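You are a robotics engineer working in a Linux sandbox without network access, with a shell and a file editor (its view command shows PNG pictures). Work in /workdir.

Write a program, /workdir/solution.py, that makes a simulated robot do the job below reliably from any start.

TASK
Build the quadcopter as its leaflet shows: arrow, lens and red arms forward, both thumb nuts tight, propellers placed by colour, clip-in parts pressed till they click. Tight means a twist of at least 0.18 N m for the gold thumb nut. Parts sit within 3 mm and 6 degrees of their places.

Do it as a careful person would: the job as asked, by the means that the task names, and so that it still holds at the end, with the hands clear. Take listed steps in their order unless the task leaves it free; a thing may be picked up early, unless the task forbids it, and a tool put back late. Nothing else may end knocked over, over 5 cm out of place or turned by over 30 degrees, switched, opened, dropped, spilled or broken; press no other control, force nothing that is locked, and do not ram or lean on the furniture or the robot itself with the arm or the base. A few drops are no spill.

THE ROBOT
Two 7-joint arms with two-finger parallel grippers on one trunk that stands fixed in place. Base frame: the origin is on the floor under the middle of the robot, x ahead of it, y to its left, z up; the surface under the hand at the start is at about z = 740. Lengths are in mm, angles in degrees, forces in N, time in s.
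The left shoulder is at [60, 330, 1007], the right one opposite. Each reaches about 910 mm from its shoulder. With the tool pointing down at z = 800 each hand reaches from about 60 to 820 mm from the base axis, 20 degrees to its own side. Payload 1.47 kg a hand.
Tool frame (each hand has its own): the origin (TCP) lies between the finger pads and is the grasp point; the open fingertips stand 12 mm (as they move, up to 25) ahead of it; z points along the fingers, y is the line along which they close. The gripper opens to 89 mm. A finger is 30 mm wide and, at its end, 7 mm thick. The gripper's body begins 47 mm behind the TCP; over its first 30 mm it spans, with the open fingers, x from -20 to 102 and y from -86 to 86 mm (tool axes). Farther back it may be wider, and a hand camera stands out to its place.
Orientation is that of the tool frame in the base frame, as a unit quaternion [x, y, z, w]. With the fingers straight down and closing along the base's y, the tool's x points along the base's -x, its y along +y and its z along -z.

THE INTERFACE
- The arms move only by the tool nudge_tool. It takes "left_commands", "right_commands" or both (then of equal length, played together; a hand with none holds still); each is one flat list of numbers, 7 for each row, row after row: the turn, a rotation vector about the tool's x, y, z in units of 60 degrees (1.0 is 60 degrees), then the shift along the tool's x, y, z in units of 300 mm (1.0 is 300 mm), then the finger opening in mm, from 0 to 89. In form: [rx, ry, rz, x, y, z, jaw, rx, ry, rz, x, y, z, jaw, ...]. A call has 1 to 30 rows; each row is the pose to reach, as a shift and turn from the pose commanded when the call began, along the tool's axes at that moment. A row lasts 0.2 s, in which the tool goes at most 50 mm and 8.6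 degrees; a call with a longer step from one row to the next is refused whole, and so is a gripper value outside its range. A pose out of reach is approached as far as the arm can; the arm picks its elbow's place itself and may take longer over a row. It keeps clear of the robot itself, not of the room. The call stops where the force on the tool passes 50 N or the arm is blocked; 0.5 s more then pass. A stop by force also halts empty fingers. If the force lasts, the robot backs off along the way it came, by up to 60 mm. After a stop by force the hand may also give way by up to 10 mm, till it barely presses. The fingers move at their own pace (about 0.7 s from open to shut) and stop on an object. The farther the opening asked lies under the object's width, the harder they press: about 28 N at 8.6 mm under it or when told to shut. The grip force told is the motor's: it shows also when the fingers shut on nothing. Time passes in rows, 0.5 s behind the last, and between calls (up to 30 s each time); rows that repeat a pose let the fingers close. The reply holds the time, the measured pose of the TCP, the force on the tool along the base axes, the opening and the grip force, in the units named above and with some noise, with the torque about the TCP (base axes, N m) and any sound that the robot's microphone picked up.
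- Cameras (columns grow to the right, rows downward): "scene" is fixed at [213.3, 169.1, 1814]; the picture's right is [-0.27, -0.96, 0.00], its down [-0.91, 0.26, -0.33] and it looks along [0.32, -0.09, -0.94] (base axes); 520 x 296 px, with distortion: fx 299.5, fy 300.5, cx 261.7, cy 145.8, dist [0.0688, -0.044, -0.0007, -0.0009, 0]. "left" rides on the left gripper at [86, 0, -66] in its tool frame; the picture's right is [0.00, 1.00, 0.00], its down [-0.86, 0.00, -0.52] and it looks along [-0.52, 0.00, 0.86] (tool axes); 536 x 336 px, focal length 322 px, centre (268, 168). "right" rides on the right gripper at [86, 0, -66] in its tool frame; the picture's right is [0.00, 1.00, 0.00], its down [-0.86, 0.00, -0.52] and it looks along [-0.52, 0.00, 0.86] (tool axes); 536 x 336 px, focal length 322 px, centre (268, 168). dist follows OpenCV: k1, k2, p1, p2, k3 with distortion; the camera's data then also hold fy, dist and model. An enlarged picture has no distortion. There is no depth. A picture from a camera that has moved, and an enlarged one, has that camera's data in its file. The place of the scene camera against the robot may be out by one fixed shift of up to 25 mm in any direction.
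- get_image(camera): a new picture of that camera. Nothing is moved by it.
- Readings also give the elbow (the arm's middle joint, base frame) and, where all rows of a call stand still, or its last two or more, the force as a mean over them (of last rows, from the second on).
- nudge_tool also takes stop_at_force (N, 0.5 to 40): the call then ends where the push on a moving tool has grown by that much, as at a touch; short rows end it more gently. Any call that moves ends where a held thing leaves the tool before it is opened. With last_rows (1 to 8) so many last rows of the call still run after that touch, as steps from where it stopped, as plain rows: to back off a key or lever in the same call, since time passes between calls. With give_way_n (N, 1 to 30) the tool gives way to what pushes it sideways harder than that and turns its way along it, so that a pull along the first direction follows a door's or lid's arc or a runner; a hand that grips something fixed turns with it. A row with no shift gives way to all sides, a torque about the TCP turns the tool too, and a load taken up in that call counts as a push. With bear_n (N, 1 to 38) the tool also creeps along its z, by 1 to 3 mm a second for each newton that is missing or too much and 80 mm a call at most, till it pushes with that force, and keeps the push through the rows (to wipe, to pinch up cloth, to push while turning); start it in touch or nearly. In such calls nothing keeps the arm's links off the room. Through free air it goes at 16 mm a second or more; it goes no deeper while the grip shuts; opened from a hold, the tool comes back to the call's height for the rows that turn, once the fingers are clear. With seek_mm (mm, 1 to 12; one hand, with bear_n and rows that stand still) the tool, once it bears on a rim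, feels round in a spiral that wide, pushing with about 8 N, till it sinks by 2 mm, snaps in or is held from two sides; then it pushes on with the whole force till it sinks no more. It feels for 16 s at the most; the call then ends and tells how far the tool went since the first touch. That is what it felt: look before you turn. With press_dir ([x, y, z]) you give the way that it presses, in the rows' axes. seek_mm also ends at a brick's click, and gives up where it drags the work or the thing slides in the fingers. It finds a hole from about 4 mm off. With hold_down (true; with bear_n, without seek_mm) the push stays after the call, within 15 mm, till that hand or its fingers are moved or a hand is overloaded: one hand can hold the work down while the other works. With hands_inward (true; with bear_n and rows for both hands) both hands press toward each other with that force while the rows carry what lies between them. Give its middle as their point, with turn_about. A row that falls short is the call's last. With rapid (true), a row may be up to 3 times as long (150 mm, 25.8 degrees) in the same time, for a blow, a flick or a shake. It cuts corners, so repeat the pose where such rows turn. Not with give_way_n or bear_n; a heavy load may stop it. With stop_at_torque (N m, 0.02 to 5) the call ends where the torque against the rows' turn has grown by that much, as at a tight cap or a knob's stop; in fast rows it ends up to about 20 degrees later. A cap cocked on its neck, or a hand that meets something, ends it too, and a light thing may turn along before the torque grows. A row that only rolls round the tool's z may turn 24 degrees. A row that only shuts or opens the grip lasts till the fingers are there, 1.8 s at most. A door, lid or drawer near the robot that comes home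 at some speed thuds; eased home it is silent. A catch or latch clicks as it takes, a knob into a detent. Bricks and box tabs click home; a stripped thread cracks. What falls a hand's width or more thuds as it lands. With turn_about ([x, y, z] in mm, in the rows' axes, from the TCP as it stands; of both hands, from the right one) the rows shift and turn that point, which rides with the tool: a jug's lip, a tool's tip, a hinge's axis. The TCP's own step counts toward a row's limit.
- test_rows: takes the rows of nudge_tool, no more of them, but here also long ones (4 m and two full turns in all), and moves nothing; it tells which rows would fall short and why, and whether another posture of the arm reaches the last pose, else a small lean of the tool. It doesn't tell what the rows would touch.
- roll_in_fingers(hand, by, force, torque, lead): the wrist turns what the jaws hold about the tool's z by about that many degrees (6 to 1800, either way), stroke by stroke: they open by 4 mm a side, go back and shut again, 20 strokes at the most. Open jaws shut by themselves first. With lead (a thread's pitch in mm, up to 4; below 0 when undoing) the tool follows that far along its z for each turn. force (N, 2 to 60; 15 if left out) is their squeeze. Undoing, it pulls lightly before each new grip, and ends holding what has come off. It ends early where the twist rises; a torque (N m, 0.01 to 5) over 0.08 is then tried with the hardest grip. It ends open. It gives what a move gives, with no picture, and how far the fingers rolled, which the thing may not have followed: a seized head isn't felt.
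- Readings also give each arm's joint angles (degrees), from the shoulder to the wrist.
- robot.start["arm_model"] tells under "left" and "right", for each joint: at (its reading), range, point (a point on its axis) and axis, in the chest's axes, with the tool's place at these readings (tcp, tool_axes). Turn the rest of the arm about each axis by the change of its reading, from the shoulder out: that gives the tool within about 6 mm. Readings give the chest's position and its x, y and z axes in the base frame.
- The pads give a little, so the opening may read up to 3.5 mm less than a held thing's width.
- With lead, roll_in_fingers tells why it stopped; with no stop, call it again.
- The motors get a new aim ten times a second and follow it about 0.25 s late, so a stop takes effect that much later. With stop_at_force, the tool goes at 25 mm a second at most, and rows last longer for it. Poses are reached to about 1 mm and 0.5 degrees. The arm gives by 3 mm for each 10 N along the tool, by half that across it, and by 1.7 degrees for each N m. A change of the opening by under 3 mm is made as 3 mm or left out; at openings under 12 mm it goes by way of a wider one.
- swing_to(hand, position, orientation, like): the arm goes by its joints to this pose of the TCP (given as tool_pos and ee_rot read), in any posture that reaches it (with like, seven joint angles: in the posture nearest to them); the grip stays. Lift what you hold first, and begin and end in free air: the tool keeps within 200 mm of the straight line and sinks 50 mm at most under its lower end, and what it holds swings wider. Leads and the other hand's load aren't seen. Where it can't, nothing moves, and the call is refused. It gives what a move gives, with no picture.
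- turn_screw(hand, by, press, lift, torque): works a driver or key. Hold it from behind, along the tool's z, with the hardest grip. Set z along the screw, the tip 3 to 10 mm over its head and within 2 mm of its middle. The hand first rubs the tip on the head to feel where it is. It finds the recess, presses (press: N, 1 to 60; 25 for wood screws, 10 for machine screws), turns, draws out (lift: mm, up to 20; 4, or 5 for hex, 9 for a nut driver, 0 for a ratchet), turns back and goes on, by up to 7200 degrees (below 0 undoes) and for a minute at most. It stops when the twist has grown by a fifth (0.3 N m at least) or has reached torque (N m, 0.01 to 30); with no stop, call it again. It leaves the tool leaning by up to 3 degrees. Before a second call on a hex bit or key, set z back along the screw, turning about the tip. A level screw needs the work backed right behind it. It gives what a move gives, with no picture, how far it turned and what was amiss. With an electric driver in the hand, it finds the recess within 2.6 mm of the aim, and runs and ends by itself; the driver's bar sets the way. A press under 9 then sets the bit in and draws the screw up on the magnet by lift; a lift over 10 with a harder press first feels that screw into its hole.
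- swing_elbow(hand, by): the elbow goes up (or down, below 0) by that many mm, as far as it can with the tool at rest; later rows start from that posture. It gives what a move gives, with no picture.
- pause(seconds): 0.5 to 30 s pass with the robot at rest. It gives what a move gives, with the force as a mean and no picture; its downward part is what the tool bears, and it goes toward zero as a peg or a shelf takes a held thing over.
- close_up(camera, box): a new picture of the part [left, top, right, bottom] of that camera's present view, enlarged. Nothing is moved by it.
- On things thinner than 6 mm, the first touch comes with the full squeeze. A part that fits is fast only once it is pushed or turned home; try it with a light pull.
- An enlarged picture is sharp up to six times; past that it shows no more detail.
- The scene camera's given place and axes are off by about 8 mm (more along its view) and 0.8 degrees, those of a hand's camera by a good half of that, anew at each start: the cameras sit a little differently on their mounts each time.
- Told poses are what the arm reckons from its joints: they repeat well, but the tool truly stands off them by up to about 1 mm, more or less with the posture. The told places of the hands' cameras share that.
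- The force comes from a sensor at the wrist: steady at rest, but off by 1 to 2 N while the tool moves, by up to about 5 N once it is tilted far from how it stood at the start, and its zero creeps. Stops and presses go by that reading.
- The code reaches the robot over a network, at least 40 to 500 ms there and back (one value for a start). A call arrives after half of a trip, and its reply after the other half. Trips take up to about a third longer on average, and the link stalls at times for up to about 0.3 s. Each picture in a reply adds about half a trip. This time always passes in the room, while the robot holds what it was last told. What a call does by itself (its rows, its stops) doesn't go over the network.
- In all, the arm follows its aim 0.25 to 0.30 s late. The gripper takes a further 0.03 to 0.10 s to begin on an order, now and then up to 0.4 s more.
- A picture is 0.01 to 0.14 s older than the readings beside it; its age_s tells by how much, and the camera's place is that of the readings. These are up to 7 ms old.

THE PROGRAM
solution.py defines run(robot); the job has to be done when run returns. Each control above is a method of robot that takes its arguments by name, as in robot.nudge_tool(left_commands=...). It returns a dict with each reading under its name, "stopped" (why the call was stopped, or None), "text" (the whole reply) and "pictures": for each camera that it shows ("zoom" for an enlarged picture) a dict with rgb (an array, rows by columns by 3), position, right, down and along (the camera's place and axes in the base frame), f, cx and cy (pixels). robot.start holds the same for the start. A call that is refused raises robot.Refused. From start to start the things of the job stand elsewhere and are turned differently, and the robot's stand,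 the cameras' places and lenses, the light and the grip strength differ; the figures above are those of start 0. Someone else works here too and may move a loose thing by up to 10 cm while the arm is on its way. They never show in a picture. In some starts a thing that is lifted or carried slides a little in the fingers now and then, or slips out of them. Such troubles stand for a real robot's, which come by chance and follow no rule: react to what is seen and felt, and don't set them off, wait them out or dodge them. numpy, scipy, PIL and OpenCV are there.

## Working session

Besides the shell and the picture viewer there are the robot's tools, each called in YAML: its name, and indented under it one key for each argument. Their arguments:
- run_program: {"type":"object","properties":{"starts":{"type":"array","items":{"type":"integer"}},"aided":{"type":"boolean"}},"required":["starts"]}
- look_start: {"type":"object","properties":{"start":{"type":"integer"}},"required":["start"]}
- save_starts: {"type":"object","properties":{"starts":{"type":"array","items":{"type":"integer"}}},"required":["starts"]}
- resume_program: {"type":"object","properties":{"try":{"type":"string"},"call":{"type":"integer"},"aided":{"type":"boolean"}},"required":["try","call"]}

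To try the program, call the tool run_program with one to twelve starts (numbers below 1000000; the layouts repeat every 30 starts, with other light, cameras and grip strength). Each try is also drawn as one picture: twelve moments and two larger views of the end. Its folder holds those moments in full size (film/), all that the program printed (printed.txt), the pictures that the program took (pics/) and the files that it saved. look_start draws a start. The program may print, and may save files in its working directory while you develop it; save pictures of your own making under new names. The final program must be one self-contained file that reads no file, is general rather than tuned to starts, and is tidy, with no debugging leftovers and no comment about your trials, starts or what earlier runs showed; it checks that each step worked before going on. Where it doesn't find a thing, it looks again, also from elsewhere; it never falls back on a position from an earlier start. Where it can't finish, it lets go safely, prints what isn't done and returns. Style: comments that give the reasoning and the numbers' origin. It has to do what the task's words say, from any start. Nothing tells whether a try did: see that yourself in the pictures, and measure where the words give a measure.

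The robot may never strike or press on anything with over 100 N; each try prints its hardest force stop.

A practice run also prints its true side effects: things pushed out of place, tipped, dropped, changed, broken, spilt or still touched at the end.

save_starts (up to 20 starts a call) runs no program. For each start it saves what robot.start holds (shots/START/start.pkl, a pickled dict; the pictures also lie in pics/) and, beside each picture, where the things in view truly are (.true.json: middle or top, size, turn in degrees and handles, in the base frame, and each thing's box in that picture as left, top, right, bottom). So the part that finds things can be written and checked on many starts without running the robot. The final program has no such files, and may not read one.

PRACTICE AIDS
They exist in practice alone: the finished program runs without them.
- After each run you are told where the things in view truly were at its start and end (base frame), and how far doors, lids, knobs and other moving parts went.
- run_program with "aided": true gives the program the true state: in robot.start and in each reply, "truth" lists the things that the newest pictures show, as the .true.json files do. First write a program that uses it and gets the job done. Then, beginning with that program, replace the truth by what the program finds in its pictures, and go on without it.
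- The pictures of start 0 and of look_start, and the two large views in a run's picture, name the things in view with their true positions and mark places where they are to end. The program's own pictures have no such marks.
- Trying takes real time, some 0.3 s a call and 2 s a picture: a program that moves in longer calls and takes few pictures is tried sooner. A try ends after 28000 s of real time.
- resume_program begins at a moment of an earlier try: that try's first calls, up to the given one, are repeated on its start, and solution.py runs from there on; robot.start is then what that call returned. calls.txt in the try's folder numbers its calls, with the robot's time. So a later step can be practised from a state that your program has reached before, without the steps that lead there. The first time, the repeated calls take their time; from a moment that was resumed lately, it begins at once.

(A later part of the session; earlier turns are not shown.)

```bash
cd /workdir; cat src/h_job.py
```

```text
# ---------------------------------------------------------------------------
# The job
# ---------------------------------------------------------------------------
class Step:
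    """One part to mount.

    seat: its pose in the hub's frame. entry: how far over the seat it first meets what guides it.
    clips: whether it clicks. lean: how far the tool may lean meanwhile.
    """

    def __init__(self, name, kind, seat, entry, clips, lean=25):
        self.name, self.kind, self.entry, self.clips, self.lean = name, kind, entry, clips, lean
        # Push fits take up to 30 N. The other parts slide on, and a nut takes its thread, at 5 N or so.
        self.push = 35 if clips else 9
        self.bases = ARMS if kind in PROPELLERS else [PLATE] if kind is BATTERY else [HUB]  # what it goes on
        # Heights are known to within 2 mm, so a part that gets this low is surely in its guide.
        self.rim = max(entry - 3, 4)
        turns = kind.folds or 24
        self.seats = [seat @ turn(Z, 360 * k / turns) for k in range(turns)]


CORNERS = {"front right": 45, "front left": 135, "rear left": 225, "rear right": 315}
# In the leaflet's order. The propellers lie across their arms, where the fingers have most room.
STEPS = (
    [Step("flight controller", CONTROLLER, shift(z=12), 5.3, True)]
    + [Step(corner + " arm", RED_ARM if "front" in corner else WHITE_ARM, turn(Z, angle) @ shift(100), 17, False)
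       for corner, angle in CORNERS.items()]
    + [Step("top plate", PLATE, shift(z=34), 14.5, False)]
    + [Step(end + " thumb nut", NUT, shift(0, y, 37), 11.5, False) for end, y in (("front", 56), ("rear", -56))]
    + [Step("battery", BATTERY, shift(z=37), 11, True), Step("GPS mast", MAST, shift(0, -87, 12), 21, True, 70),
       Step("nose camera", CAMERA, shift(0, 90, 12), 9.5, True)]
    + [Step(corner + " propeller", kind, turn(Z, CORNERS[corner]) @ shift(150, 0, 52.4) @ turn(Z, 90), 9.6, True)
       for corner, kind in (("front right", ORANGE), ("rear left", ORANGE), ("front left", GREEN), ("rear right", GREEN))])

THREAD, LEAD = 4.8, 0.8  # a nut takes its thread this far over its seat, and goes down this much a turn
# N m. The task asks for 0.18, and the wrist's reading is good to about 0.02.
TIGHT, TIGHT_ENOUGH = 0.28, 0.21
TRIES = 8
# Where a part is tried when it stands on the rim of its seat, in mm toward the camera and
# sideways. A seat catches a part from about 1.2 mm off, and depth is what a picture tells worst.
GROPES = [(0, 0), (1.5, 0), (-1.5, 0), (0, 1.5), (0, -1.5), (3, 0), (-3, 0), (1.5, 1.5), (-1.5, -1.5), (1.5, -1.5), (-1.5, 1.5)]
# Spots over which six pictures, each about 720 by 450 mm, cover the bench; and others between them.
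FIRST_LOOKS = [(420, 350), (740, 380), (720, 40), (480, -20), (420, -350), (740, -380)]
SECOND_LOOKS = [(x, y) for y, xs in ((450, (380, 600, 800)), (170, (760, 560, 340)),
                                     (-170, (340, 560, 760)), (-480, (800, 600, 380))) for x in xs]


class Builder(Worker):
    # -- getting ready --

    def get_to_know(self):
        """Surveys the bench and calibrates both cameras on the hub plate."""
        bench, self.bench.things = self.bench, []
        by_hand = self.overview(FIRST_LOOKS)
        for hand, pictures in by_hand.items():
            hand.grey = bench_grey(pictures)
            for picture in pictures:
                picture.balance(hand.grey)
        pictures = sum(by_hand.values(), [])
        bench.find_leaflets(pictures)
        bench.take_stock(pictures, [HUB], together=False)
        if not bench.all_of(HUB):
            bench.take_stock(sum(self.overview(SECOND_LOOKS, 330).values(), []), [HUB], together=False)
        if not bench.all_of(HUB):
            raise Trouble("the hub plate is nowhere to be seen")
        levels = []
        for hand in (self.rig.right, self.rig.left):
            views = self.views(hand, bench.hub, [(330, -110, 22), (210, -50, 30), (230, 10, 12), (420, 60, 15), (220, 120, 30)])
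            hand.correction, T, count = calibrate(views, HUB, bench.hub.T)
            if count < 3:
                raise Trouble("the hub plate didn't show clearly enough")
            bench.move_hub(T)
            levels.append(T[2, 3])
            for picture in by_hand[hand]:
                picture.camera = picture.told @ hand.correction
        bench.level = np.mean(levels)
        bench.find_leaflets(pictures)
        bench.take_stock(pictures, BOARDS + PARTS)
        if bench.missing():
            bench.take_stock(sum(self.overview(SECOND_LOOKS, 330).values(), []), BOARDS + PARTS)
        self.ready = True

    def look_again(self):
        """A new survey. Where something is missing then, it is sought on the quadcopter, and from nearer and other places."""
        bench = self.bench
        for spots, distance in ((FIRST_LOOKS, 430), (SECOND_LOOKS, 330)):
            pictures = sum(self.overview(spots, distance).values(), [])
            bench.refresh(pictures)
            bench.take_stock(pictures, PARTS)
            if bench.missing() and spots is FIRST_LOOKS:
                wishes = [(330, 0, 0), (300, -60, 25), (300, 60, 25)]
                pictures = self.views(self.nearest_hand(bench.hub.middle), bench.hub, wishes, 130)
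                bench.fit_core(pictures, 3)
                bench.take_stock(pictures, PARTS, perched=True)
            if not bench.missing():
                return

    def clear(self, site):
        """Moves the loose parts out of the way of a quadcopter built there."""
        self.bench.kept_free = [(step.kind.shape, site @ step.seats[0]) for step in STEPS] + [(HUB.shape, site)]
        for thing in self.planner.in_the_way(site):
            self.move_aside(thing)

    def move_aside(self, thing):
        """Lays a loose part on a free spot; tells whether it could be taken."""
        pictures = self.locate(thing, self.nearest_hand(thing.middle))
        pick = self.planner.relay(thing, thing.kind.rests)
        if pick:
            self.take(pick, pictures)
            self.lay_aside(pick.hand)
        return bool(pick)

    def settle_hub(self):
        """Draws the hub plate to where both hands reach all of the finished quadcopter."""
        planner, hub = self.planner, self.bench.hub
        site = planner.site()
        if site is None:
            return
        self.clear(site)
        for pick in itertools.islice(planner.picks(hub, self.rig.hands), 40):
            goals = sorted((site, site @ turn(Z, 180)), key=lambda T: abs(pick.hand.roll(T @ pick.grasp.T)))
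            goals = [T for T in goals if planner.can_set(pick.hand, T @ pick.grasp.T, pick.grasp.pinch.width, hub)]
            if goals:
                self.take(pick, [])
                self.put_down(pick.hand, goals[0])
                return self.find_hub(self.views(pick.hand, hub, [(260, 0, 18)]), 4)
        raise Trouble("the hub plate can't be taken")

    def find_hub(self, pictures, mm=2.0):
        if not self.bench.fit_core(pictures, mm):
            raise Trouble("the quadcopter isn't where it was")

    # -- one part --

    def fetch(self, step):
        """Ends with a part in a hand, held so that it can go to its seat; returns that hand."""
        bench, planner, kind = self.bench, self.planner, step.kind
        for _ in range(5):
            if not bench.loose(kind):
                raise Trouble(f"no {kind.name} is in sight")
            plans = {thing: planner.direct(thing, step, self.rig.hands) for thing in bench.loose(kind)}
            thing = min(plans, key=lambda thing: (plans[thing].cost if plans[thing] else 50) - 100 * thing.seen)
            pictures = self.locate(thing, plans[thing].hand if plans[thing] else self.nearest_hand(thing.middle))
            direct = planner.direct(thing, step, self.rig.hands)
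            relay = None if direct and direct.cost < 5 else planner.relay(thing, kind.rests[:1])
            if relay and direct and (thing.laid or relay.cost > direct.cost - 1):
                relay = None
            pick = relay or direct or planner.handover(thing, step)
            rest = np.argmax(kind.rests @ thing.T[2, :3])
            if pick is None:
                # It may at least be brought to a better rest, or to a better place.
                pick = relay = rest > 1 and planner.relay(thing, kind.rests[:rest]) or planner.relay(thing, kind.rests)
            if pick is None:
                if not any(self.move_aside(other) for other in bench.neighbours(thing)):
                    raise Trouble(f"the fingers can't get at the {kind.name}")
                continue
            self.take(pick, pictures)
            hand = pick.hand if pick in (relay, direct) else self.hand_over(pick.hand, step)
            # Which way an arrow or a label faces is sure only once it has been seen from above.
            sure = rest == 0 or kind not in (CONTROLLER, BATTERY)
            if sure and pick is not relay and self.seat_of(hand, step) is not None:
                return hand
            self.lay_aside(hand, step)
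            thing.laid = True
        raise Trouble(f"no good hold was found on the {kind.name}")

    def seat_of(self, hand, step):
        """The seat to which the held part can go as it is held, or None."""
        tool, pinch = inv(hand.load.T), hand.load.pinch
        if not pinch.firm or lean_of(tool) > step.lean + 12:
            return None
        # Should the fingertips land on the seat's rim just before the part is home, a fingertip does the rest.
        return self.planner.seat_for(hand, shift(z=2.5) @ tool, pinch.width, step.seats, spare=-1.5)

    def aim(self, hand, step, seat):
        """Looks at the held part and its seat in one picture, so that the camera's errors cancel."""
        bench, load = self.bench, hand.load
        over = bench.hub.T @ seat @ inv(load.T)
        # Right over its motor, a propeller and the fingers would hide the shaft.
        aside = min((28, -28), key=lambda mm: abs(hand.arm.span(over @ shift(y=mm)) - 480)) * (step.kind in PROPELLERS)
        hover = pose(over[:3, 1] * aside + Z * max(step.entry + 14, 45 - seat[2, 3])) @ over
        if gap(hand.tool, hover)[0] < 60:
            hand.follow([shift(z=max(0, hover[2, 3] - hand.tool[2, 3])) @ hand.tool, hover], mm=15)
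        else:
            self.travel(hand, hover)
        picture = hand.picture()
        if not self.check_load(hand, picture) or self.seat_of(hand, step) is None:
            raise Trouble(f"the {step.kind.name} has shifted in the fingers")
        picture.hands.append((step.kind.shape, picture.tool @ load.T))
        hand.tool = picture.tool
        base = self.find_base(step, picture)
        return base.T @ inv(base.home) @ seat

    def find_base(self, step, picture):
        """Measures the part on which a step's seat is."""
        bench = self.bench
        base = min((thing for thing in bench.built() if thing.kind in step.bases), key=lambda thing: gap(thing.seat, step.seats[0])[0])
        found = bench.fit_core([picture], 2) and base.kind not in ARMS
        if not bench.fit_mounted(base, [picture]) and not found:
            raise Trouble("the quadcopter isn't where it was")
        return base

    def push(self, hand, home, force, rim=np.inf):
        """Lowers the tool from free air and presses, till a click, that force or 5 mm under the height home.

        More than rim over home it presses lightly only. Returns how far over home it got.
        """
        zero, clicks, guarded, trace = hand.force, self.rig.clicks, False, []
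        for _ in range(40):
            load, height = hand.force - zero, hand.tool[2, 3] - home
            trace.append('%.1f:%.0f' % (height, load[2]))
            if self.rig.clicks > clicks or height < -4.5 or load[2] > (min(force, 11) if height > rim else force):
                break
            # After a touch the hand gives way till it barely presses, so a plain step has to follow.
            guarded = not guarded and load[2] < 1.2 and height > 1
            if guarded:
                hand.follow([shift(z=-height - 3) @ hand.tool], mm=3, stop_at_force=3)
            else:
                # The arm gives 0.15 mm to a newton from the side; most of that is given up at each step.
                hand.nudge([shift(*0.1 * load[:2], -1.5) @ hand.tool] * 2)
        log('PUSH', *trace, 'CLICK' * (self.rig.clicks - clicks), load)
        # The spring is taken out of the arm, all but 4 N, or it would plunge when the fingers open.
        hand.nudge([shift(*0.1 * load[:2], 0.28 * max(0, load[2] - 4)) @ hand.tool] * 2)
        return height

    def insert(self, hand, step):
        """Takes the held part to its seat and presses it on."""
        load, clicks = hand.load, self.rig.clicks
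        seat = self.seat_of(hand, step)
        for ahead, aside in GROPES:
            place = self.aim(hand, step, seat)
            goal = place @ inv(load.T)
            goal = pose(carry(turn(Z, yaw_of(goal)), (ahead, aside, 0))) @ goal
            hand.follow([shift(z=step.entry + 12) @ goal, shift(z=step.entry + 5) @ goal], mm=8, stop_at_force=5)
            if gap(hand.tool, shift(z=step.entry + 5) @ goal)[0] > 3:
                raise Trouble(f"something is in the way of the {step.name}")
            height = self.push(hand, goal[2, 3], step.push, step.rim)
            self.mind_load(hand)
            if height < step.rim or self.rig.clicks > clicks:
                break
        else:
            raise Trouble(f"the {step.name} didn't go onto its seat")
        thing = load.thing
        thing.T, thing.step, thing.home, thing.seat = place, step, seat, inv(self.bench.hub.T) @ place
        self.bench.things.append(thing)
        self.let_go(hand, load.pinch.width)
        thing.fast = self.rig.clicks > clicks if step.clips else abs(height) < 2.5 and step.kind is not NUT
        self.rise(hand)
        return thing

    def verify(self, thing):
        """Makes sure by sight that a part stands over its seat."""
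        hand, bench = min(self.rig.hands, key=lambda hand: hand.parked), self.bench
        # A nut waits on its thread, and a part that hasn't clicked may stand anywhere in its guide.
        heights = [THREAD] if thing.kind is NUT and not thing.rolled else np.arange(0, 1 if thing.fast else thing.step.rim, 3.0)
        # A glance from where the hand is will do if the part was felt to go on; else it takes two views.
        for glance in (True, False) if (thing.fast or thing.kind is NUT) and not hand.parked else (False,):
            pictures = [self.picture_of(hand, None)] if glance else self.views(hand, thing, [(230, -45, 25), (230, 45, 35)], 90)
            if bench.fit_core(pictures, 2):
                for picture in pictures:
                    picture.blockers = bench.hiders(thing)
                fit = max((fit_pose(thing.kind.shape, shift(z=up) @ thing.T, pictures, stiffness(2, 1.5, thing.anchor), (3, 2, 1, 0.7))
                           for up in heights), key=lambda fit: fit.merit)
                off = inv(thing.T) @ fit.T
                miss = carry(off, thing.anchor) - thing.anchor
                if fit.share > 0.4 and norm(miss[:2]) < 2.5 and miss[2] < heights[-1] + 3.5 and angle_between(off[:3, 2], Z) < 6:
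                    return
        self.find_hub(pictures)
        thing.T = fit.T
        self.unseat(thing)

    def unseat(self, thing):
        """A part that isn't on its seat counts as loose again, and will be picked up anew."""
        name, thing.step, thing.seat, thing.fast = thing.step.name, None, None, False
        raise Trouble(f"the {name} isn't on its seat")

    def press_on(self, thing, force):
        """Presses on a mounted part with shut fingers; returns how far over its seat it stands."""
        plan = self.planner.fingertip(thing)
        if plan is None:
            raise Trouble(f"no fingertip gets at the {thing.step.name}")
        (hand, T), was = plan, thing.T
        hand.jaw = 0.0
        self.travel(hand, shift(z=45) @ T)
        base = self.find_base(thing.step, self.picture_of(hand, None))
        T = base.T @ inv(base.home) @ thing.home @ inv(was) @ T
        self.slide(hand, shift(z=35) @ T)
        height = self.push(hand, T[2, 3], force, thing.step.rim + 2)
        self.rise(hand)
        return height

    def tighten(self, nut):
        """One hand holds the hub, or it would turn along; the other runs the nut down."""
        turner, over, pick = self.planner.on_nut(nut)
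        turner.jaw = NUT.shape.high[0] * 2 + 12
        self.travel(turner, shift(z=35) @ over)
        self.grip(pick, [], alone=False)
        left = max(0, THREAD - nut.rolled / 360 * LEAD)
        picture = self.picture_of(turner, carry(nut.T, NUT.shape.points), nut)
        fit = fit_pose(NUT.shape, shift(z=left) @ nut.T, [picture], stiffness(0.5, (1.5, 1.5, 0.3)), (3, 2, 1, 0.7))
        if fit.share < 0.35:
            raise Trouble("the thumb nut isn't on its stud")
        over = shift(*(fit.T - nut.T)[:2, 3]) @ over
        self.slide(turner, shift(z=left) @ over, slow=True)
        twists = []
        for _ in range(6):
            # The fingers follow the nut down, but no farther than its seat.
            lead = LEAD * np.clip((turner.tool[2, 3] - over[2, 3]) / 2, 0.05, 1)
            reply = self.rig.call("roll_in_fingers", hand=turner.name, by=1800, force=15, torque=TIGHT, lead=float(lead))
            nut.rolled += abs(reply.get("fingers rolled", 0))
            log('ROLL', rel(over, turner.tool), reply[turner.name + '_torque'], reply['stopped'], pick.hand.force, nut.rolled)
            # Weak fingers slip short of the twist asked for; the reply then tells how much they gave.
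            told = re.search(r"about ([\d.]+) N m", reply["stopped"] or "")
            if reply["stopped"]:
                twists.append(TIGHT if "torque asked" in reply["stopped"] else float(told[1]) if told else 0.0)
                if twists[-1] in (0, TIGHT) or len(twists) > 2:
                    break
        self.let_go(turner, 28)
        self.let_go(pick.hand, pick.grasp.pinch.width)
        self.rise(turner)
        self.park(pick.hand)
        if max(twists, default=0) < TIGHT_ENOUGH:
            raise Trouble("the thumb nut didn't come tight")
        # A twist that rises after far too few turns may be a jam.
        if nut.rolled < 0.6 * 360 * THREAD / LEAD and self.press_on(nut, 4) > 2.5:
            raise Trouble("the thumb nut is stuck over its seat")
        nut.fast = True

    def mount(self, step):
        thing = self.bench.mounted(step)
        if thing is None:
            self.clear(self.bench.hub.T)
            thing = self.insert(self.fetch(step), step)
        if not (step.clips and thing.fast):
            self.verify(thing)
        if step.kind is NUT:
            self.tighten(thing)
        elif not thing.fast:
            clicks = self.rig.clicks
            height = self.press_on(thing, step.push)
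            thing.fast = self.rig.clicks > clicks if step.clips else abs(height) < 2.5
            if not thing.fast:
                self.unseat(thing)

    def inspect(self):
        """Every clip that was heard to take has to hold still."""
        clipped = [thing for thing in self.bench.built() if thing.step and thing.step.clips]
        for thing in reversed(clipped):
            if self.rig.clicks < len(clipped) and thing.kind is not CONTROLLER:
                self.verify(thing)
                self.press_on(thing, thing.step.push)

    def turn_back(self, arm):
        """Turns a mounted arm to the middle of its play. The plate may clamp it, so the hub is held."""
        bench = self.bench
        pick, hold = self.planner.on_beam(arm)
        if pick is None:
            return
        hand = pick.hand
        hand.jaw = pick.grasp.opening(pick.spare)
        self.travel(hand, arm.T @ pick.T @ shift(z=-APPROACH))
        if hold:
            self.grip(hold, [], alone=False)
        self.grip(pick, [], alone=False)
        # Both of the robot's arms give, so the angle is measured anew after each turn.
        for _ in range(4):
            arm.T = hand.tool @ hand.load.T
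            angle = heading((inv(arm.T) @ bench.hub.T @ arm.home)[:3, 0])
            log('ANGLE', angle, hand.force)
            if not 0.5 < abs(angle) < 6:
                break
            hand.follow([turned_about(hand.tool, carry(arm.T, ROOT), turn(Z, angle))], mm=1.5, stop_at_force=12)
            if not bench.fit_core([self.picture_of(hand, None)], 2, least=40):
                break
        arm.T, arm.seat = bench.hub.T @ arm.home, arm.home
        self.empty_hands()
        self.park(self.rig.other(hand))

    def straighten(self):
        """The arms have play on their pins, and turning the nuts works them askew."""
        bench = self.bench
        for _ in range(3):
            pictures = self.views(self.nearest_hand(bench.hub.middle), bench.hub, [(340, -90, 10), (340, 90, 10)], 110)
            self.find_hub(pictures)
            arms = [arm for arm in bench.built() if arm.kind in ARMS and bench.fit_mounted(arm, pictures)]
            # Of the 3 mm that a propeller may be off, 0.8 mm is kept for the error of this measurement.
            askew = [arm for arm in arms if abs(carry(inv(arm.home) @ arm.seat, MOTOR)[1]) > 2.2]
            log('ARMS', [np.round(carry(inv(arm.home) @ arm.seat, MOTOR) - MOTOR, 1) for arm in arms])
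            if not askew:
                return
            for arm in askew:
                self.turn_back(arm)

    # -- when something goes wrong --

    def empty_hands(self):
        for hand in self.rig.hands:
            load = hand.load
            if load and load.thing in self.bench.things:
                self.let_go(hand, load.pinch.width)
        for hand in self.rig.hands:
            self.rise(hand)
        for hand in self.rig.hands:
            if hand.load:
                self.lay_aside(hand)

    def persist(self, action, *arguments):
        """Tries an action again and again, each time with empty hands and after a fresh look."""
        for self.attempt in range(TRIES):
            try:
                if self.attempt:
                    self.empty_hands()
                    if self.ready:
                        self.look_again()
                action(*arguments)
                return True
            except Exception as trouble:  # also a refused call, or a fit that has nothing to go by
                print(f"Trouble: {trouble}.")
        return False

    def undone(self):
        return [step for step in STEPS if not getattr(self.bench.mounted(step), "fast", False)]

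    def build(self):
        going = self.persist(self.get_to_know) and self.persist(self.settle_hub)
        return self.go_on(going)

    def go_on(self, going=True):
        # The last check may find a part gone from its seat; there is a second round for that.
        for first in (True, False):
            going = going and all(self.persist(self.mount, step) for step in self.undone())
            if going and first:
                self.persist(self.straighten)
            going = going and self.persist(self.inspect)
        self.ready = False
        self.persist(self.stand_back)
        return self.undone()

    def stand_back(self):
        self.empty_hands()
        for hand in self.rig.hands:
            self.park(hand)


def run(robot):
    undone = Builder(robot).build()
    print("Not done: " + ", ".join(step.name for step in undone) + "." if undone else "The quadcopter is built.")
```

```bash
cd /workdir; for f in ed.py dbg.py drop.py off.py o2.py vf.py lg.sh lq.sh xr.py; do echo "#### $f"; cat tools/$f; done; ls runs | tail -20
```

```text
#### ed.py
def sub(p,old,new,count=1):
    p='/workdir/src/'+p if '/' not in p else p
    s=open(p).read(); assert s.count(old)>=1,(p,old); assert count==0 or s.count(old)==count,(p,old,s.count(old))
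    open(p,'w').write(s.replace(old,new))
def between(p,a,b,new):
    p='/workdir/src/'+p if '/' not in p else p
    s=open(p).read(); i=s.index(a); j=s.index(b,i) if b else len(s)
    open(p,'w').write(s[:i]+new+s[j:])
#### dbg.py
# ---- development wrapper: logs and pictures ----
import pickle,re,time,sys,os,traceback
np.set_printoptions(precision=1,suppress=True,linewidth=170)
LOGF=open('log.txt','w'); DEP=[0]; NOW=[0.0,0]; PN=[0]
def log(*a): print('%4.0f'%NOW[0],' '*DEP[0]+' '.join(map(str,a)),file=LOGF,flush=True)
def extra(r):
    return ' | '.join(l[:230] for l in r['text'].split('\n') if not re.match(r'(time|left_|right_|chest|truth|stops so far|(left|right) joints allow)',l) and l.strip() and 'picture' not in l)
def show(T): return '%s y%.0f t%.0f'%(T[:3,3],heading(T[:3,0]),angle_between(T[:3,2],Z))
def rel(A,B):
    v=twist(inv(A)@B); return 'd%s r%s'%(v[3:],np.degrees(v[:3]))
SN={id(k.shape):k.name for k in PARTS+BOARDS}
def brief(v):
    if isinstance(v,Hand): return v.name
    if isinstance(v,Thing): return '%s@%s'%(v.kind.name,show(v.T))
    if isinstance(v,(Step,Kind)): return v.name
    if isinstance(v,Pick): return 'Pick(%s w%.0f mid%s lean%.0f inpart%.0f roll%.0f spare%d cost%.1f)'%(v.hand.name,v.grasp.pinch.width,v.grasp.pinch.middle,lean_of(v.thing.T@v.T),lean_of(v.grasp.T),v.hand.roll(v.thing.T@v.T),v.spare,v.cost)+' skew%.0f'%gap(v.T,v.grasp.T)[1]*int(gap(v.T,v.grasp.T)[1]>1)
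    if isinstance(v,np.ndarray) and v.shape==(4,4): return show(v)
    if isinstance(v,Fit): return 'Fit(%.2f)'%v.share
    if isinstance(v,tuple): return '('+', '.join(map(brief,v))+')'
    if isinstance(v,list): return '[%d]'%len(v)
    if isinstance(v,(bool,int,float,str,np.bool_)) or v is None: return str(v)
    return ''
TRUTH=[]
TN={'hub plate':'hub','top plate':'top plate','red arm':'red motor','white arm':'white motor','orange propeller':'orange','green propeller':'green','battery':'battery','thumb nut':'nut','nose camera':'camera','GPS mast':'mast','flight controller':'controller','quad':'hub'}
def vs_truth(name,T):
    if name not in TN or not TRUTH: return ''
    m=carry(T,KN['hub plate' if name=='quad' else name].shape.middle); c=[t for t in TRUTH if TN[name] in t['name']]
    if not c: return 'T?'
    t=min(c,key=lambda t:norm(m-t['centre'])); d=m-t['centre']
    return 'ERR[%d %d %d|%d|%d]'%(*np.round(d),round((heading(T[:3,0])-t['yaw']+45)%90-45),round(angle_between(T[:3,2],Z)-t['tilt']))
_call=Rig.call
def call(self,control,**k):
    NOW[1]+=1
    try: r=_call(self,control,**k)
    except Exception as e:
        log('#%d'%NOW[1],control,'REFUSED',str(e)[:200]); raise
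    NOW[0]=self.time; x=extra(r).replace('the force on the tool changed by as much as was asked; the commanded pose now lies on the row\'s line, as far along as the tool got','touch')
    if x and not x.endswith('touch') and control not in('close_up','get_image'):
        h=self.left if 'left_commands' in k or k.get('hand')=='left' else self.right
        log('#%d'%NOW[1],control,x,'F',h.force,'open',h.opening)
    if 'pictures' in r and r['pictures']: self.lastpic=list(r['pictures'].values())[0]; TRUTH[:]=r.get('truth') or []
    return r
Rig.call=call
PICS=[]
_picture=Hand.picture
def picture(self,*a,**k):
    p=_picture(self,*a,**k); PN[0]+=1; p.n=PN[0]; p.drawn=[]
    pickle.dump(dict(data={k:v for k,v in self.rig.lastpic.items() if k!='rgb'},jpg=cv2.imencode('.png',p.raw)[1],correction=self.correction,grey=self.grey,opening=self.opening,hand=self.name),open('p%03d.pkl'%p.n,'wb'))
    if TRUTH: pickle.dump(TRUTH,open('t%03d.pkl'%p.n,'wb'))
    return p
Hand.picture=picture
FITS=open('fits.pkl','wb'); QUIET=[0]
_fit=fit_pose
def pack(bodies): return [(SN.get(id(s)) or s.solids,T) for s,T in bodies]
def fit_pose(shape,T,pictures,prior,reaches=(4,2,1)):
    f=_fit(shape,T,pictures,prior,reaches)
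    if not QUIET[0] and not (sys._getframe(1).f_code.co_name=='check_load' and reaches[0]==4):
        log('fit',SN.get(id(shape),'quad'),[p.n for p in pictures],'%.2f/%.0f'%(f.share,f.matched),rel(T,f.T),vs_truth(SN.get(id(shape),'quad'),f.T))
        pickle.dump(dict(kind=SN.get(id(shape),'quad'),solids=None if id(shape) in SN else shape.solids,T=T,out=f.T,prior=prior,reaches=reaches,pics=[(p.n,p.camera,pack(p.hands),pack(p.blockers)) for p in pictures]),FITS); FITS.flush()
    return f
def quiet(fn,say=None):
    def w(*a,**k):
        QUIET[0]+=1
        try: r=fn(*a,**k)
        finally: QUIET[0]-=1
        if say and not QUIET[0]: say(a,r)
        return r
    return w
recognise=quiet(recognise,lambda a,r:log('recognise',a[0].name,r and ('%.2f/%.0f'%(r.share,r.matched),show(r.T))))
calibrate=quiet(calibrate,lambda a,r:log('calibrate',[p.n for p in a[0]],rel(np.eye(4),r[0]),show(r[1]),r[2:]))
Bench.take_stock=quiet(Bench.take_stock,lambda a,r:log('stock',[p.n for p in a[1]],'; '.join('%s %s%s'%(t.kind.name,t.middle.round(),'%.2f'%t.fit.share if hasattr(t,'fit') else '') for t in a[0].things if t.step is None and t.kind in a[2]),'MISSING',[k.name for k in a[2] if len(a[0].all_of(k))<k.count]))
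def traced(cls,name,result=False,inner=False):
    fn=getattr(cls,name)
    def w(self,*a,**k):
        if QUIET[0]: return fn(self,*a,**k)
        t0=time.process_time(); s=name+'('+', '.join(filter(None,map(brief,a)))+')'
        if not result: log(s,'#%d'%NOW[1])
        DEP[0]+=1; QUIET[0]+=inner
        try: r=fn(self,*a,**k)
        except Exception as e:
            if not hasattr(e,'logged'): e.logged=1; log('TROUBLE',e,'in',name, '' if isinstance(e,Trouble) else traceback.format_exc())
            raise
        finally: DEP[0]-=1; QUIET[0]-=inner
        if result: log(name if len(s)>60 else s,'->',brief(r),'%.1fs'%(time.process_time()-t0) if time.process_time()-t0>1 else '')
        return r
    setattr(cls,name,w)
for n in ('locate','take','put_down','hand_over','insert','settle_hub','look_again','tighten','press_on','empty_hands','mount','get_to_know','straighten','grip'):
    if hasattr(Builder,n): traced(Builder,n)
for n in ('relay','handover','site','meeting','on_nut','on_beam'): traced(Planner,n,True,True)
def snapshot(b,name):
    rig=b.rig
    st=dict(start={k:v for k,v in rig.robot.start.items() if k not in('pictures','text','truth')},calls=NOW[1],clicks=rig.clicks,
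        hands={h.name:(h.correction,h.grey,h.parked) for h in rig.hands},level=b.bench.level,leaflets=[s.solids for s,_ in b.bench.leaflets],
        things=[(t.kind.name,{k:(STEPS.index(v) if k=='step' and v else v) for k,v in t.__dict__.items() if k not in('kind','fit')}) for t in b.bench.things],kept=pack(b.bench.kept_free))
    st['start']['pictures']={k:dict(v,rgb=v['rgb'][:,:,:0]) for k,v in rig.robot.start['pictures'].items()}
    pickle.dump(st,open(name+'.pkl','wb'))
KN={k.name:k for k in PARTS+BOARDS}
class Fake:
    def __init__(s,robot,start): s.r=robot; s.start=start
    def __getattr__(s,n): return getattr(s.r,n)
def restore(robot,f):
    st=pickle.load(open(f,'rb')); b=Builder(Fake(robot,st['start'])); NOW[1]=st['calls']; b.rig.clicks=st.get('clicks',0); b.ready=True
    if robot is not None: b.rig.call('pause',seconds=.5)
    for h in b.rig.hands: h.correction,h.grey,h.parked=st['hands'][h.name]; h.jaw=h.opening
    b.bench.level=st['level']; b.bench.leaflets=[(Shape(s),np.eye(4)) for s in st['leaflets']]
    b.bench.kept_free=[(KN[n].shape,T) for n,T in st['kept']]
    for n,d in st['things']:
        t=Thing(KN[n],None); t.__dict__.update(d); t.step=None if t.step is None else STEPS[t.step]; t.seat=np.eye(4) if n=='hub plate' else t.seat; t.home=d.get('home',t.seat); b.bench.things.append(t)
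    return b
_mount=Builder.mount
def mount(self,step):
    snapshot(self,'s%02d_%d'%(STEPS.index(step),NOW[1])); return _mount(self,step)
Builder.mount=mount
_settle=Builder.settle_hub
def settle(self):
    snapshot(self,'s_hub_%d'%NOW[1]); return _settle(self)
Builder.settle_hub=settle
_again=Builder.look_again
def again(self):
    snapshot(self,'s_look_%d'%NOW[1]); return _again(self)
Builder.look_again=again
def print(*a,**k):
    if k.get('file'): return __builtins__['print'](*a,**k) if isinstance(__builtins__,dict) else __builtins__.print(*a,**k)
    sys.stdout.write('%.0f '%NOW[0]+' '.join(map(str,a))+'\n')
#### drop.py
# practice harness: lets go of every part once in mid-air
DROPPED=set(); TRIES=5
_insert=Builder.insert
def insert(self,hand,step):
    if step not in DROPPED:
        DROPPED.add(step)
        rng=np.random.default_rng(int(abs(hand.tool[:3,3]).sum()*100))
        over=self.bench.hub.T@self.seat_of(hand,step)@inv(hand.load.T)
        high=self.planner.above(hand,over,self.carried(hand))[0]
        poses=[T for T in hand.line(hand.tool,high,mm=40)][:30]
        poses=list(itertools.takewhile(lambda T:gap(hand.tool,T)[1]<160,poses))
        n=int(len(poses)*rng.uniform(0,.75))
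        self.rig.call('nudge_tool',**{hand.name+'_commands':hand.rows(poses[:n])+hand.rows(poses[n:n+3],89)})
        log('DROP',step.name,show(hand.tool)); hand.load=None; hand.jaw=89.0
        raise Trouble('dropped '+step.name)
    return _insert(self,hand,step)
Builder.insert=insert
def tighten(self,nut): nut.fast=True; nut.T=shift(z=THREAD)@nut.T; nut.seat=inv(self.bench.hub.T)@nut.T
Builder.tighten=tighten
def go_on(self,going=True):
    for step in self.undone():
        if not self.persist(self.mount,step): print('FAILED',step.name)
    self.ready=False; self.persist(self.stand_back); return self.undone()
Builder.go_on=go_on
#### off.py
# offline harness: exec solution (dev build) in a scratch dir
import os,sys,glob,subprocess
os.environ['OMP_NUM_THREADS']='1'
os.makedirs('/tmp/off',exist_ok=True); os.chdir('/tmp/off')
G={}
for f in sorted(glob.glob('/workdir/src/*.py'))+['/workdir/tools/dbg.py']:
    exec(compile(open(f).read(),f,'exec'),G)
G['print']=print
globals().update({k:v for k,v in G.items() if not k.startswith('__')})
#### o2.py
import sys; sys.path.insert(0,'/workdir/tools')
from off import *
import collections
def why(b,thing,hand):
    pl,bench=b.planner,b.bench
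    grasps,local,cost=grasps_of(thing.kind); C=collections.Counter(); tools=thing.T@local; lean=lean_of(tools); corner=lowest_tip(grasps,tools)
    for g,T,l,c in zip(grasps,tools,lean,corner):
        if l>=80 or c<bench.level+1.5: continue
        if hand.arm.posture(T) is None: continue
        key=(g.pinch.width,round(l/10)*10)
        if not g.fits: C[key,'fits']+=1; continue
        bad=[getattr(t,'kind',t) for t in bench.things if t is not thing and min(room(whole_hand(g.opening(3)),T@shift(z=-bk),[t.body]) for bk in (0,27))<1.2]
        if bad: C[key,bad[0].name]+=1; continue
        if room(g.shut,T,bench.leaflets)<1.2: C[key,'leaflet']+=1; continue
        if min(lowest(g.shut,T),lowest(whole_hand(g.opening(3)),T))-bench.level<1.2: C[key,'bench']+=1; continue
        if not pl.reaches(hand,T,whole_hand(g.opening(3))): C[key,'reaches']+=1; continue
        C[key,'OK']+=1
    for k in sorted(C): print(k,C[k],end='; ')
    print()
if __name__=='__main__':
  for f,kind in (('020_start106/s08_317',BATTERY),('020_start138/s10_466',CAMERA)):
    b=restore(None,'/workdir/runs/%s.pkl'%f); t=b.bench.loose(kind)[0]; print(brief(t),[(x.kind.name,x.middle) for x in b.bench.things if x.kind in BOARDS],[(s.low,s.high) for s,_ in b.bench.leaflets])
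    why(b,t,b.rig.right)
#### vf.py
# vf.py RUNDIR PICNUM[:kindprefix]... [-r refit] [-s scale] [-c cols] [-n no overlay]: shows the last fit that used each picture
import sys; sys.path.insert(0,'/workdir/tools')
from dev import *
S=load_src(); KN={k.name:k for k in S['PARTS']+S['BOARDS']}
def pic(run,n):
    d=pk('%s/p%03d.pkl'%(run,n)); data=dict(d['data'],rgb=cv2.imdecode(np.frombuffer(d['jpg'],np.uint8),1))
    p=S['Picture'](data,d['correction'],d['grey']); p.n=n; p.hands=[(S['fingers'](round(d['opening'])),p.tool)]; return p
def unpack(L): return [(KN[s].shape if isinstance(s,str) else S['Shape'](s),T) for s,T in L]
def fits(run):
    f=open(run+'/fits.pkl','rb'); L=[]
    while True:
        try: L.append(pickle.load(f))
        except Exception: return L
def pics_of(run,F):
    L=[]
    for n,cam,hands,bl in F['pics']:
        p=pic(run,n); p.camera=cam; p.hands=unpack(hands); p.blockers=unpack(bl); L.append(p)
    return L
def rel(A,B):
    v=S['twist'](S['inv'](A)@B); return 'd%s r%s'%(v[3:].round(1),np.degrees(v[:3]).round(1))
def rundir(r): return r if os.path.isdir(r) else glob.glob('/workdir/runs/'+r.replace('_','_start') if '_' in r else '/workdir/runs/'+r+'*')[0]
if __name__=='__main__':
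    a=sys.argv[1:]; opt=lambda k,d:(lambda i:(a.pop(i),float(a.pop(i)))[1])(a.index(k)) if k in a else d
    flag=lambda k:(a.remove(k) or True) if k in a else False
    sc=opt('-s',1.4); cols=int(opt('-c',2)); refit=flag('-r'); no=flag('-n')
    run=rundir(a[0]); FS=fits(run); ims=[]
    for w in a[1:]:
        n,_,k=w.partition(':'); n=int(n)
        c=[F for F in FS if n in [q[0] for q in F['pics']] and F['kind'].startswith(k)]
        if not c or no: p=pic(run,n); ims.append(draw(S,p,[],sc)); continue
        F=c[0 if refit else -1]; P=pics_of(run,F); T=F['out']; sh=KN[F['kind']].shape if F['kind'] in KN else S['Shape'](F['solids'])
        if refit:
            f=S['fit_pose'](sh,F['T'],P,F['prior'],F['reaches']); T=f.T; print(n,F['kind'],'%.2f/%.0f'%(f.share,f.matched),rel(F['T'],T))
        ims.append(draw(S,[p for p in P if p.n==n][0],[(sh,T)],sc,1.5))
    grid(ims,cols)
#### lg.sh
#!/bin/bash
# lg.sh RUN_START from to [width]: log lines between two robot times
d=$(ls -d /workdir/runs/${1/_/_start}); awk -v a=$2 -v b=$3 '$1+0>=a && $1+0<=b' $d/log.txt | sed 's/  */ /g; s/\[ /[/g; s/ \]/]/g' | cut -c1-${4:-200}
#### lq.sh
#!/bin/bash
# lq.sh RUN_START from to [width]: like lg.sh without the survey's refits
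/workdir/tools/lg.sh $1 $2 $3 1000 | awk '/look_again/{q=1} /stock/{q=0; sub(/stock .* MISSING/,"stock MISSING")} /TROUBLE/{q=0} !(q&&/ fit /) && !/ grip\(/ && !/empty_hands/ && !/(nudge_tool|swing_to) stops so far: [0-9]*, the hardest at [0-9]* N F/' | cut -c1-${4:-170}
#### xr.py
def run(robot):
    b=Builder(robot); b.persist(b.get_to_know)
    for step in (STEPS[8],STEPS[0],STEPS[5]):
        try:
            hand=b.fetch(step); other=b.rig.other(hand); s=hand.side
            b.travel(hand,tool_at((520,s*30,1010),0,unit((0,-s,-0.25))))
            b.travel(other,tool_at((520,-s*(130+60*(step.kind is PLATE)),990),0,unit((0,s,-0.05))),alone=False)
            p=other.picture(carry(hand.tool@hand.load.T,step.kind.shape.points)); log('UNDERSIDE',p.n,step.name)
            b.park(other); b.lay_aside(hand)
        except Exception as e: print(e); b.empty_hands()
022_start146
022_start147
022_start148
022_start149
023_start125
024_start102
025_start102
026_start155
026_start157
026_start164
026_start166
026_start168
026_start175
026_start178
026_start179
027_start9
028_start181
028_start184
028_start186
028_start188
```

```bash
cd /workdir; tools/lq.sh 028_188 100 330 260
```

```text
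 105 fit quad [19] 0.67/825 d[0.9 -0.7 0.2] r[0.2 -0.1 0.1] 
 105 mount(flight controller) #51
 105 locate(flight controller@[423.2 -290.1 740.8] y60 t3, right) #51
 114 fit flight controller [20, 21] 0.99/354 d[1.7 0.9 -0.7] r[2.5 -2.8 -1.1] 
 114 recognise flight controller ('0.99/354', '[423.3 -288.2 740.1] y59 t1')
 114 take(Pick(right w32 mid[0. 0. 11.] lean1 inpart0 roll-37 spare8 cost1.0), [2]) #56
 118 fit flight controller [22] 1.00/187 d[0.3 -0.5 -0.2] r[-0.5 0.6 0.1] 
 118 fit flight controller [20, 21, 22] 0.82/448 d[-0.3 0.4 0.2] r[0.3 -0.7 0.] 
 125 fit flight controller [23] 0.89/114 d[0.1 -1.1 0.3] r[-0.6 -0.1 0.] 
 129 DROP flight controller [386.5 -99.4 885.1] y82 t179
 129 TROUBLE dropped flight controller in mount 
 129 look_again() #65
 151 stock MISSING []
 151 mount(flight controller) #79
 151 locate(flight controller@[597.6 500. 755.8] y-109 t86, left) #79
 161 fit flight controller [30, 31] 0.14/42 d[1.4 0.2 -0.7] r[1.8 2.2 -6.7] 
 161 recognise flight controller ('0.26/76', '[603.8 489. 758.8] y-43 t87')
 161 TROUBLE the flight controller isn't where it was seen in locate 
 161 look_again() #84
 181 stock MISSING ['flight controller']
 191 fit quad [38, 39, 40] 0.65/2409 d[-1.4 -0.5 0.3] r[0.1 0.1 0.1] 
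 191 stock MISSING ['flight controller']
 224 fit quad [47, 46] 0.75/1388 d[0.3 -0.3 0.] r[0.2 -0.1 -0.1] 
 224 fit top plate [44, 43] 0.82/1348 d[0.3 -0.9 1.3] r[-0.4 -0.5 0.1] 
 224 fit red arm [46, 45, 41] 0.76/771 d[0.9 0.1 -0.1] r[0.2 -0.3 -0.4] 
 224 fit red arm [45, 42] 0.79/771 d[0.4 -1.1 0.3] r[0.2 -0.1 0.3] 
 224 fit white arm [44, 45, 42] 0.89/1017 d[-0. -0.2 1.1] r[0.8 -0.3 0.3] 
 224 fit white arm [42, 45] 0.91/410 d[-1.2 -0.7 -0.1] r[0.1 -0.7 -0.2] 
 224 fit orange propeller [48] 0.97/328 d[0.4 -1.1 -0.] r[-0.9 -0.4 0.3] 
 224 fit orange propeller [51, 49] 0.91/564 d[0.4 -0.3 -1.8] r[-1.8 1. 0.1] 
 224 fit green propeller [51, 48, 52] 0.84/663 d[0.4 -1. -1.3] r[-1.7 1.5 -0.8] 
 224 fit green propeller [51, 48, 49] 0.80/664 d[0. -1.2 1.2] r[-1.1 -0.3 0.1] 
 224 fit battery [51, 52] 0.76/398 d[0.3 0.8 4.1] r[2.2 -0.4 -0.] 
 224 fit thumb nut [49, 50, 51] 0.95/246 d[-0.1 -0.3 -0.8] r[-2.2 2. -0.5] 
 224 fit thumb nut [50, 49, 51] 0.79/252 d[-0.5 0.2 -0.] r[-1.3 1.1 -0.6] 
 224 fit nose camera [48, 49] 0.87/205 d[-0.9 -0.4 0.9] r[0.4 0.3 0.7] 
 224 fit GPS mast [49, 48] 0.98/424 d[1.4 0.1 0.3] r[0.4 -1.2 -0.2] 
 224 stock MISSING ['flight controller']
 224 mount(flight controller) #129
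 224 TROUBLE no flight controller is in sight in mount 
 224 look_again() #129
 246 stock MISSING []
 246 mount(flight controller) #143
 246 locate(flight controller@[581.3 448.8 752.8] y2 t100, left) #143
 256 fit flight controller [59, 60] 0.13/38 d[-0. 0. -0.3] r[4.7 -3.2 0.] 
 256 recognise flight controller ('0.04/7', '[582.2 456.9 738.7] y1 t1')
 256 TROUBLE the flight controller isn't where it was seen in locate 
 256 look_again() #148
 275 stock MISSING ['flight controller']
 285 fit quad [67, 68, 69] 0.64/2379 d[-1.3 -0.3 0.2] r[-0.1 0.2 -0.] 
 285 stock MISSING ['flight controller']
 319 fit quad [76, 77, 75] 0.61/1650 d[0.6 0.1 -0.2] r[0.1 -0. -0.1] 
 319 fit top plate [73, 72, 71] 0.80/1446 d[0.2 -0.5 1.1] r[-0.6 1.4 0.] 
 319 fit red arm [75, 74] 0.77/668 d[0.9 -0.3 0.4] r[0.7 -0.2 -0.2] 
 319 fit red arm [74, 71, 73] 0.78/1074 d[0.1 -0.8 1.2] r[0.7 0.1 0.5] 
 319 fit white arm [73, 71] 0.88/811 d[-0.5 -0.2 2.1] r[0.9 0.1 0.3] 
 319 fit white arm [71, 70, 74] 0.83/1087 d[-1.8 -0.3 -1.6] r[0.1 0.4 0.] 
 319 fit orange propeller [77, 80, 76] 0.94/812 d[0.7 -0.9 0.2] r[-0.3 0.2 0.] 
 319 fit orange propeller [80, 77, 79] 0.94/800 d[-0.2 -0.4 -0.1] r[-2.4 0.6 -0.] 
 319 fit green propeller [80, 77] 0.94/549 d[-0.4 -1.1 3.] r[-0.5 1.2 -0.2] 
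 319 fit green propeller [80, 77] 0.88/560 d[-0.6 -0.6 3.4] r[-1.2 1.8 -0.6] 
 319 fit battery [80, 81] 0.73/415 d[1.6 0.5 1.4] r[2.3 -2.7 -0.2] 
 319 fit thumb nut [78, 79] 0.94/199 d[0.7 -0.5 -0.6] r[-2.1 0.7 -0.5] 
 319 fit thumb nut [79, 78] 0.80/169 d[0.4 0.5 0.9] r[0.7 0.1 -0.3] 
 319 fit nose camera [77, 78] 0.92/243 d[-0.8 -0.4 0.2] r[0.4 -0.8 0.2] 
 319 fit GPS mast [78, 77] 0.99/337 d[0.5 -0.2 0.5] r[0.1 -1.3 0.4] 
 319 stock MISSING ['flight controller']
 319 mount(flight controller) #193
 319 TROUBLE no flight controller is in sight in mount 
 319 mount(front right arm) #193
 319 locate(red arm@[405.5 173.1 734.7] y67 t5, right) #193
 328 fit red arm [82, 83] 0.93/907 d[0.8 -0.6 -1.2] r[0.1 -0.2 -0.1] 
 328 take(Pick(right w18 mid[-16. 0. 27.] lean5 inpart0 roll13 spare8 cost0.7), [2]) #197
```

```bash
cd /workdir; python3 tools/vf.py 028_188 28 52 51 30 -n -s 1.5
```

```text
(no output)
```

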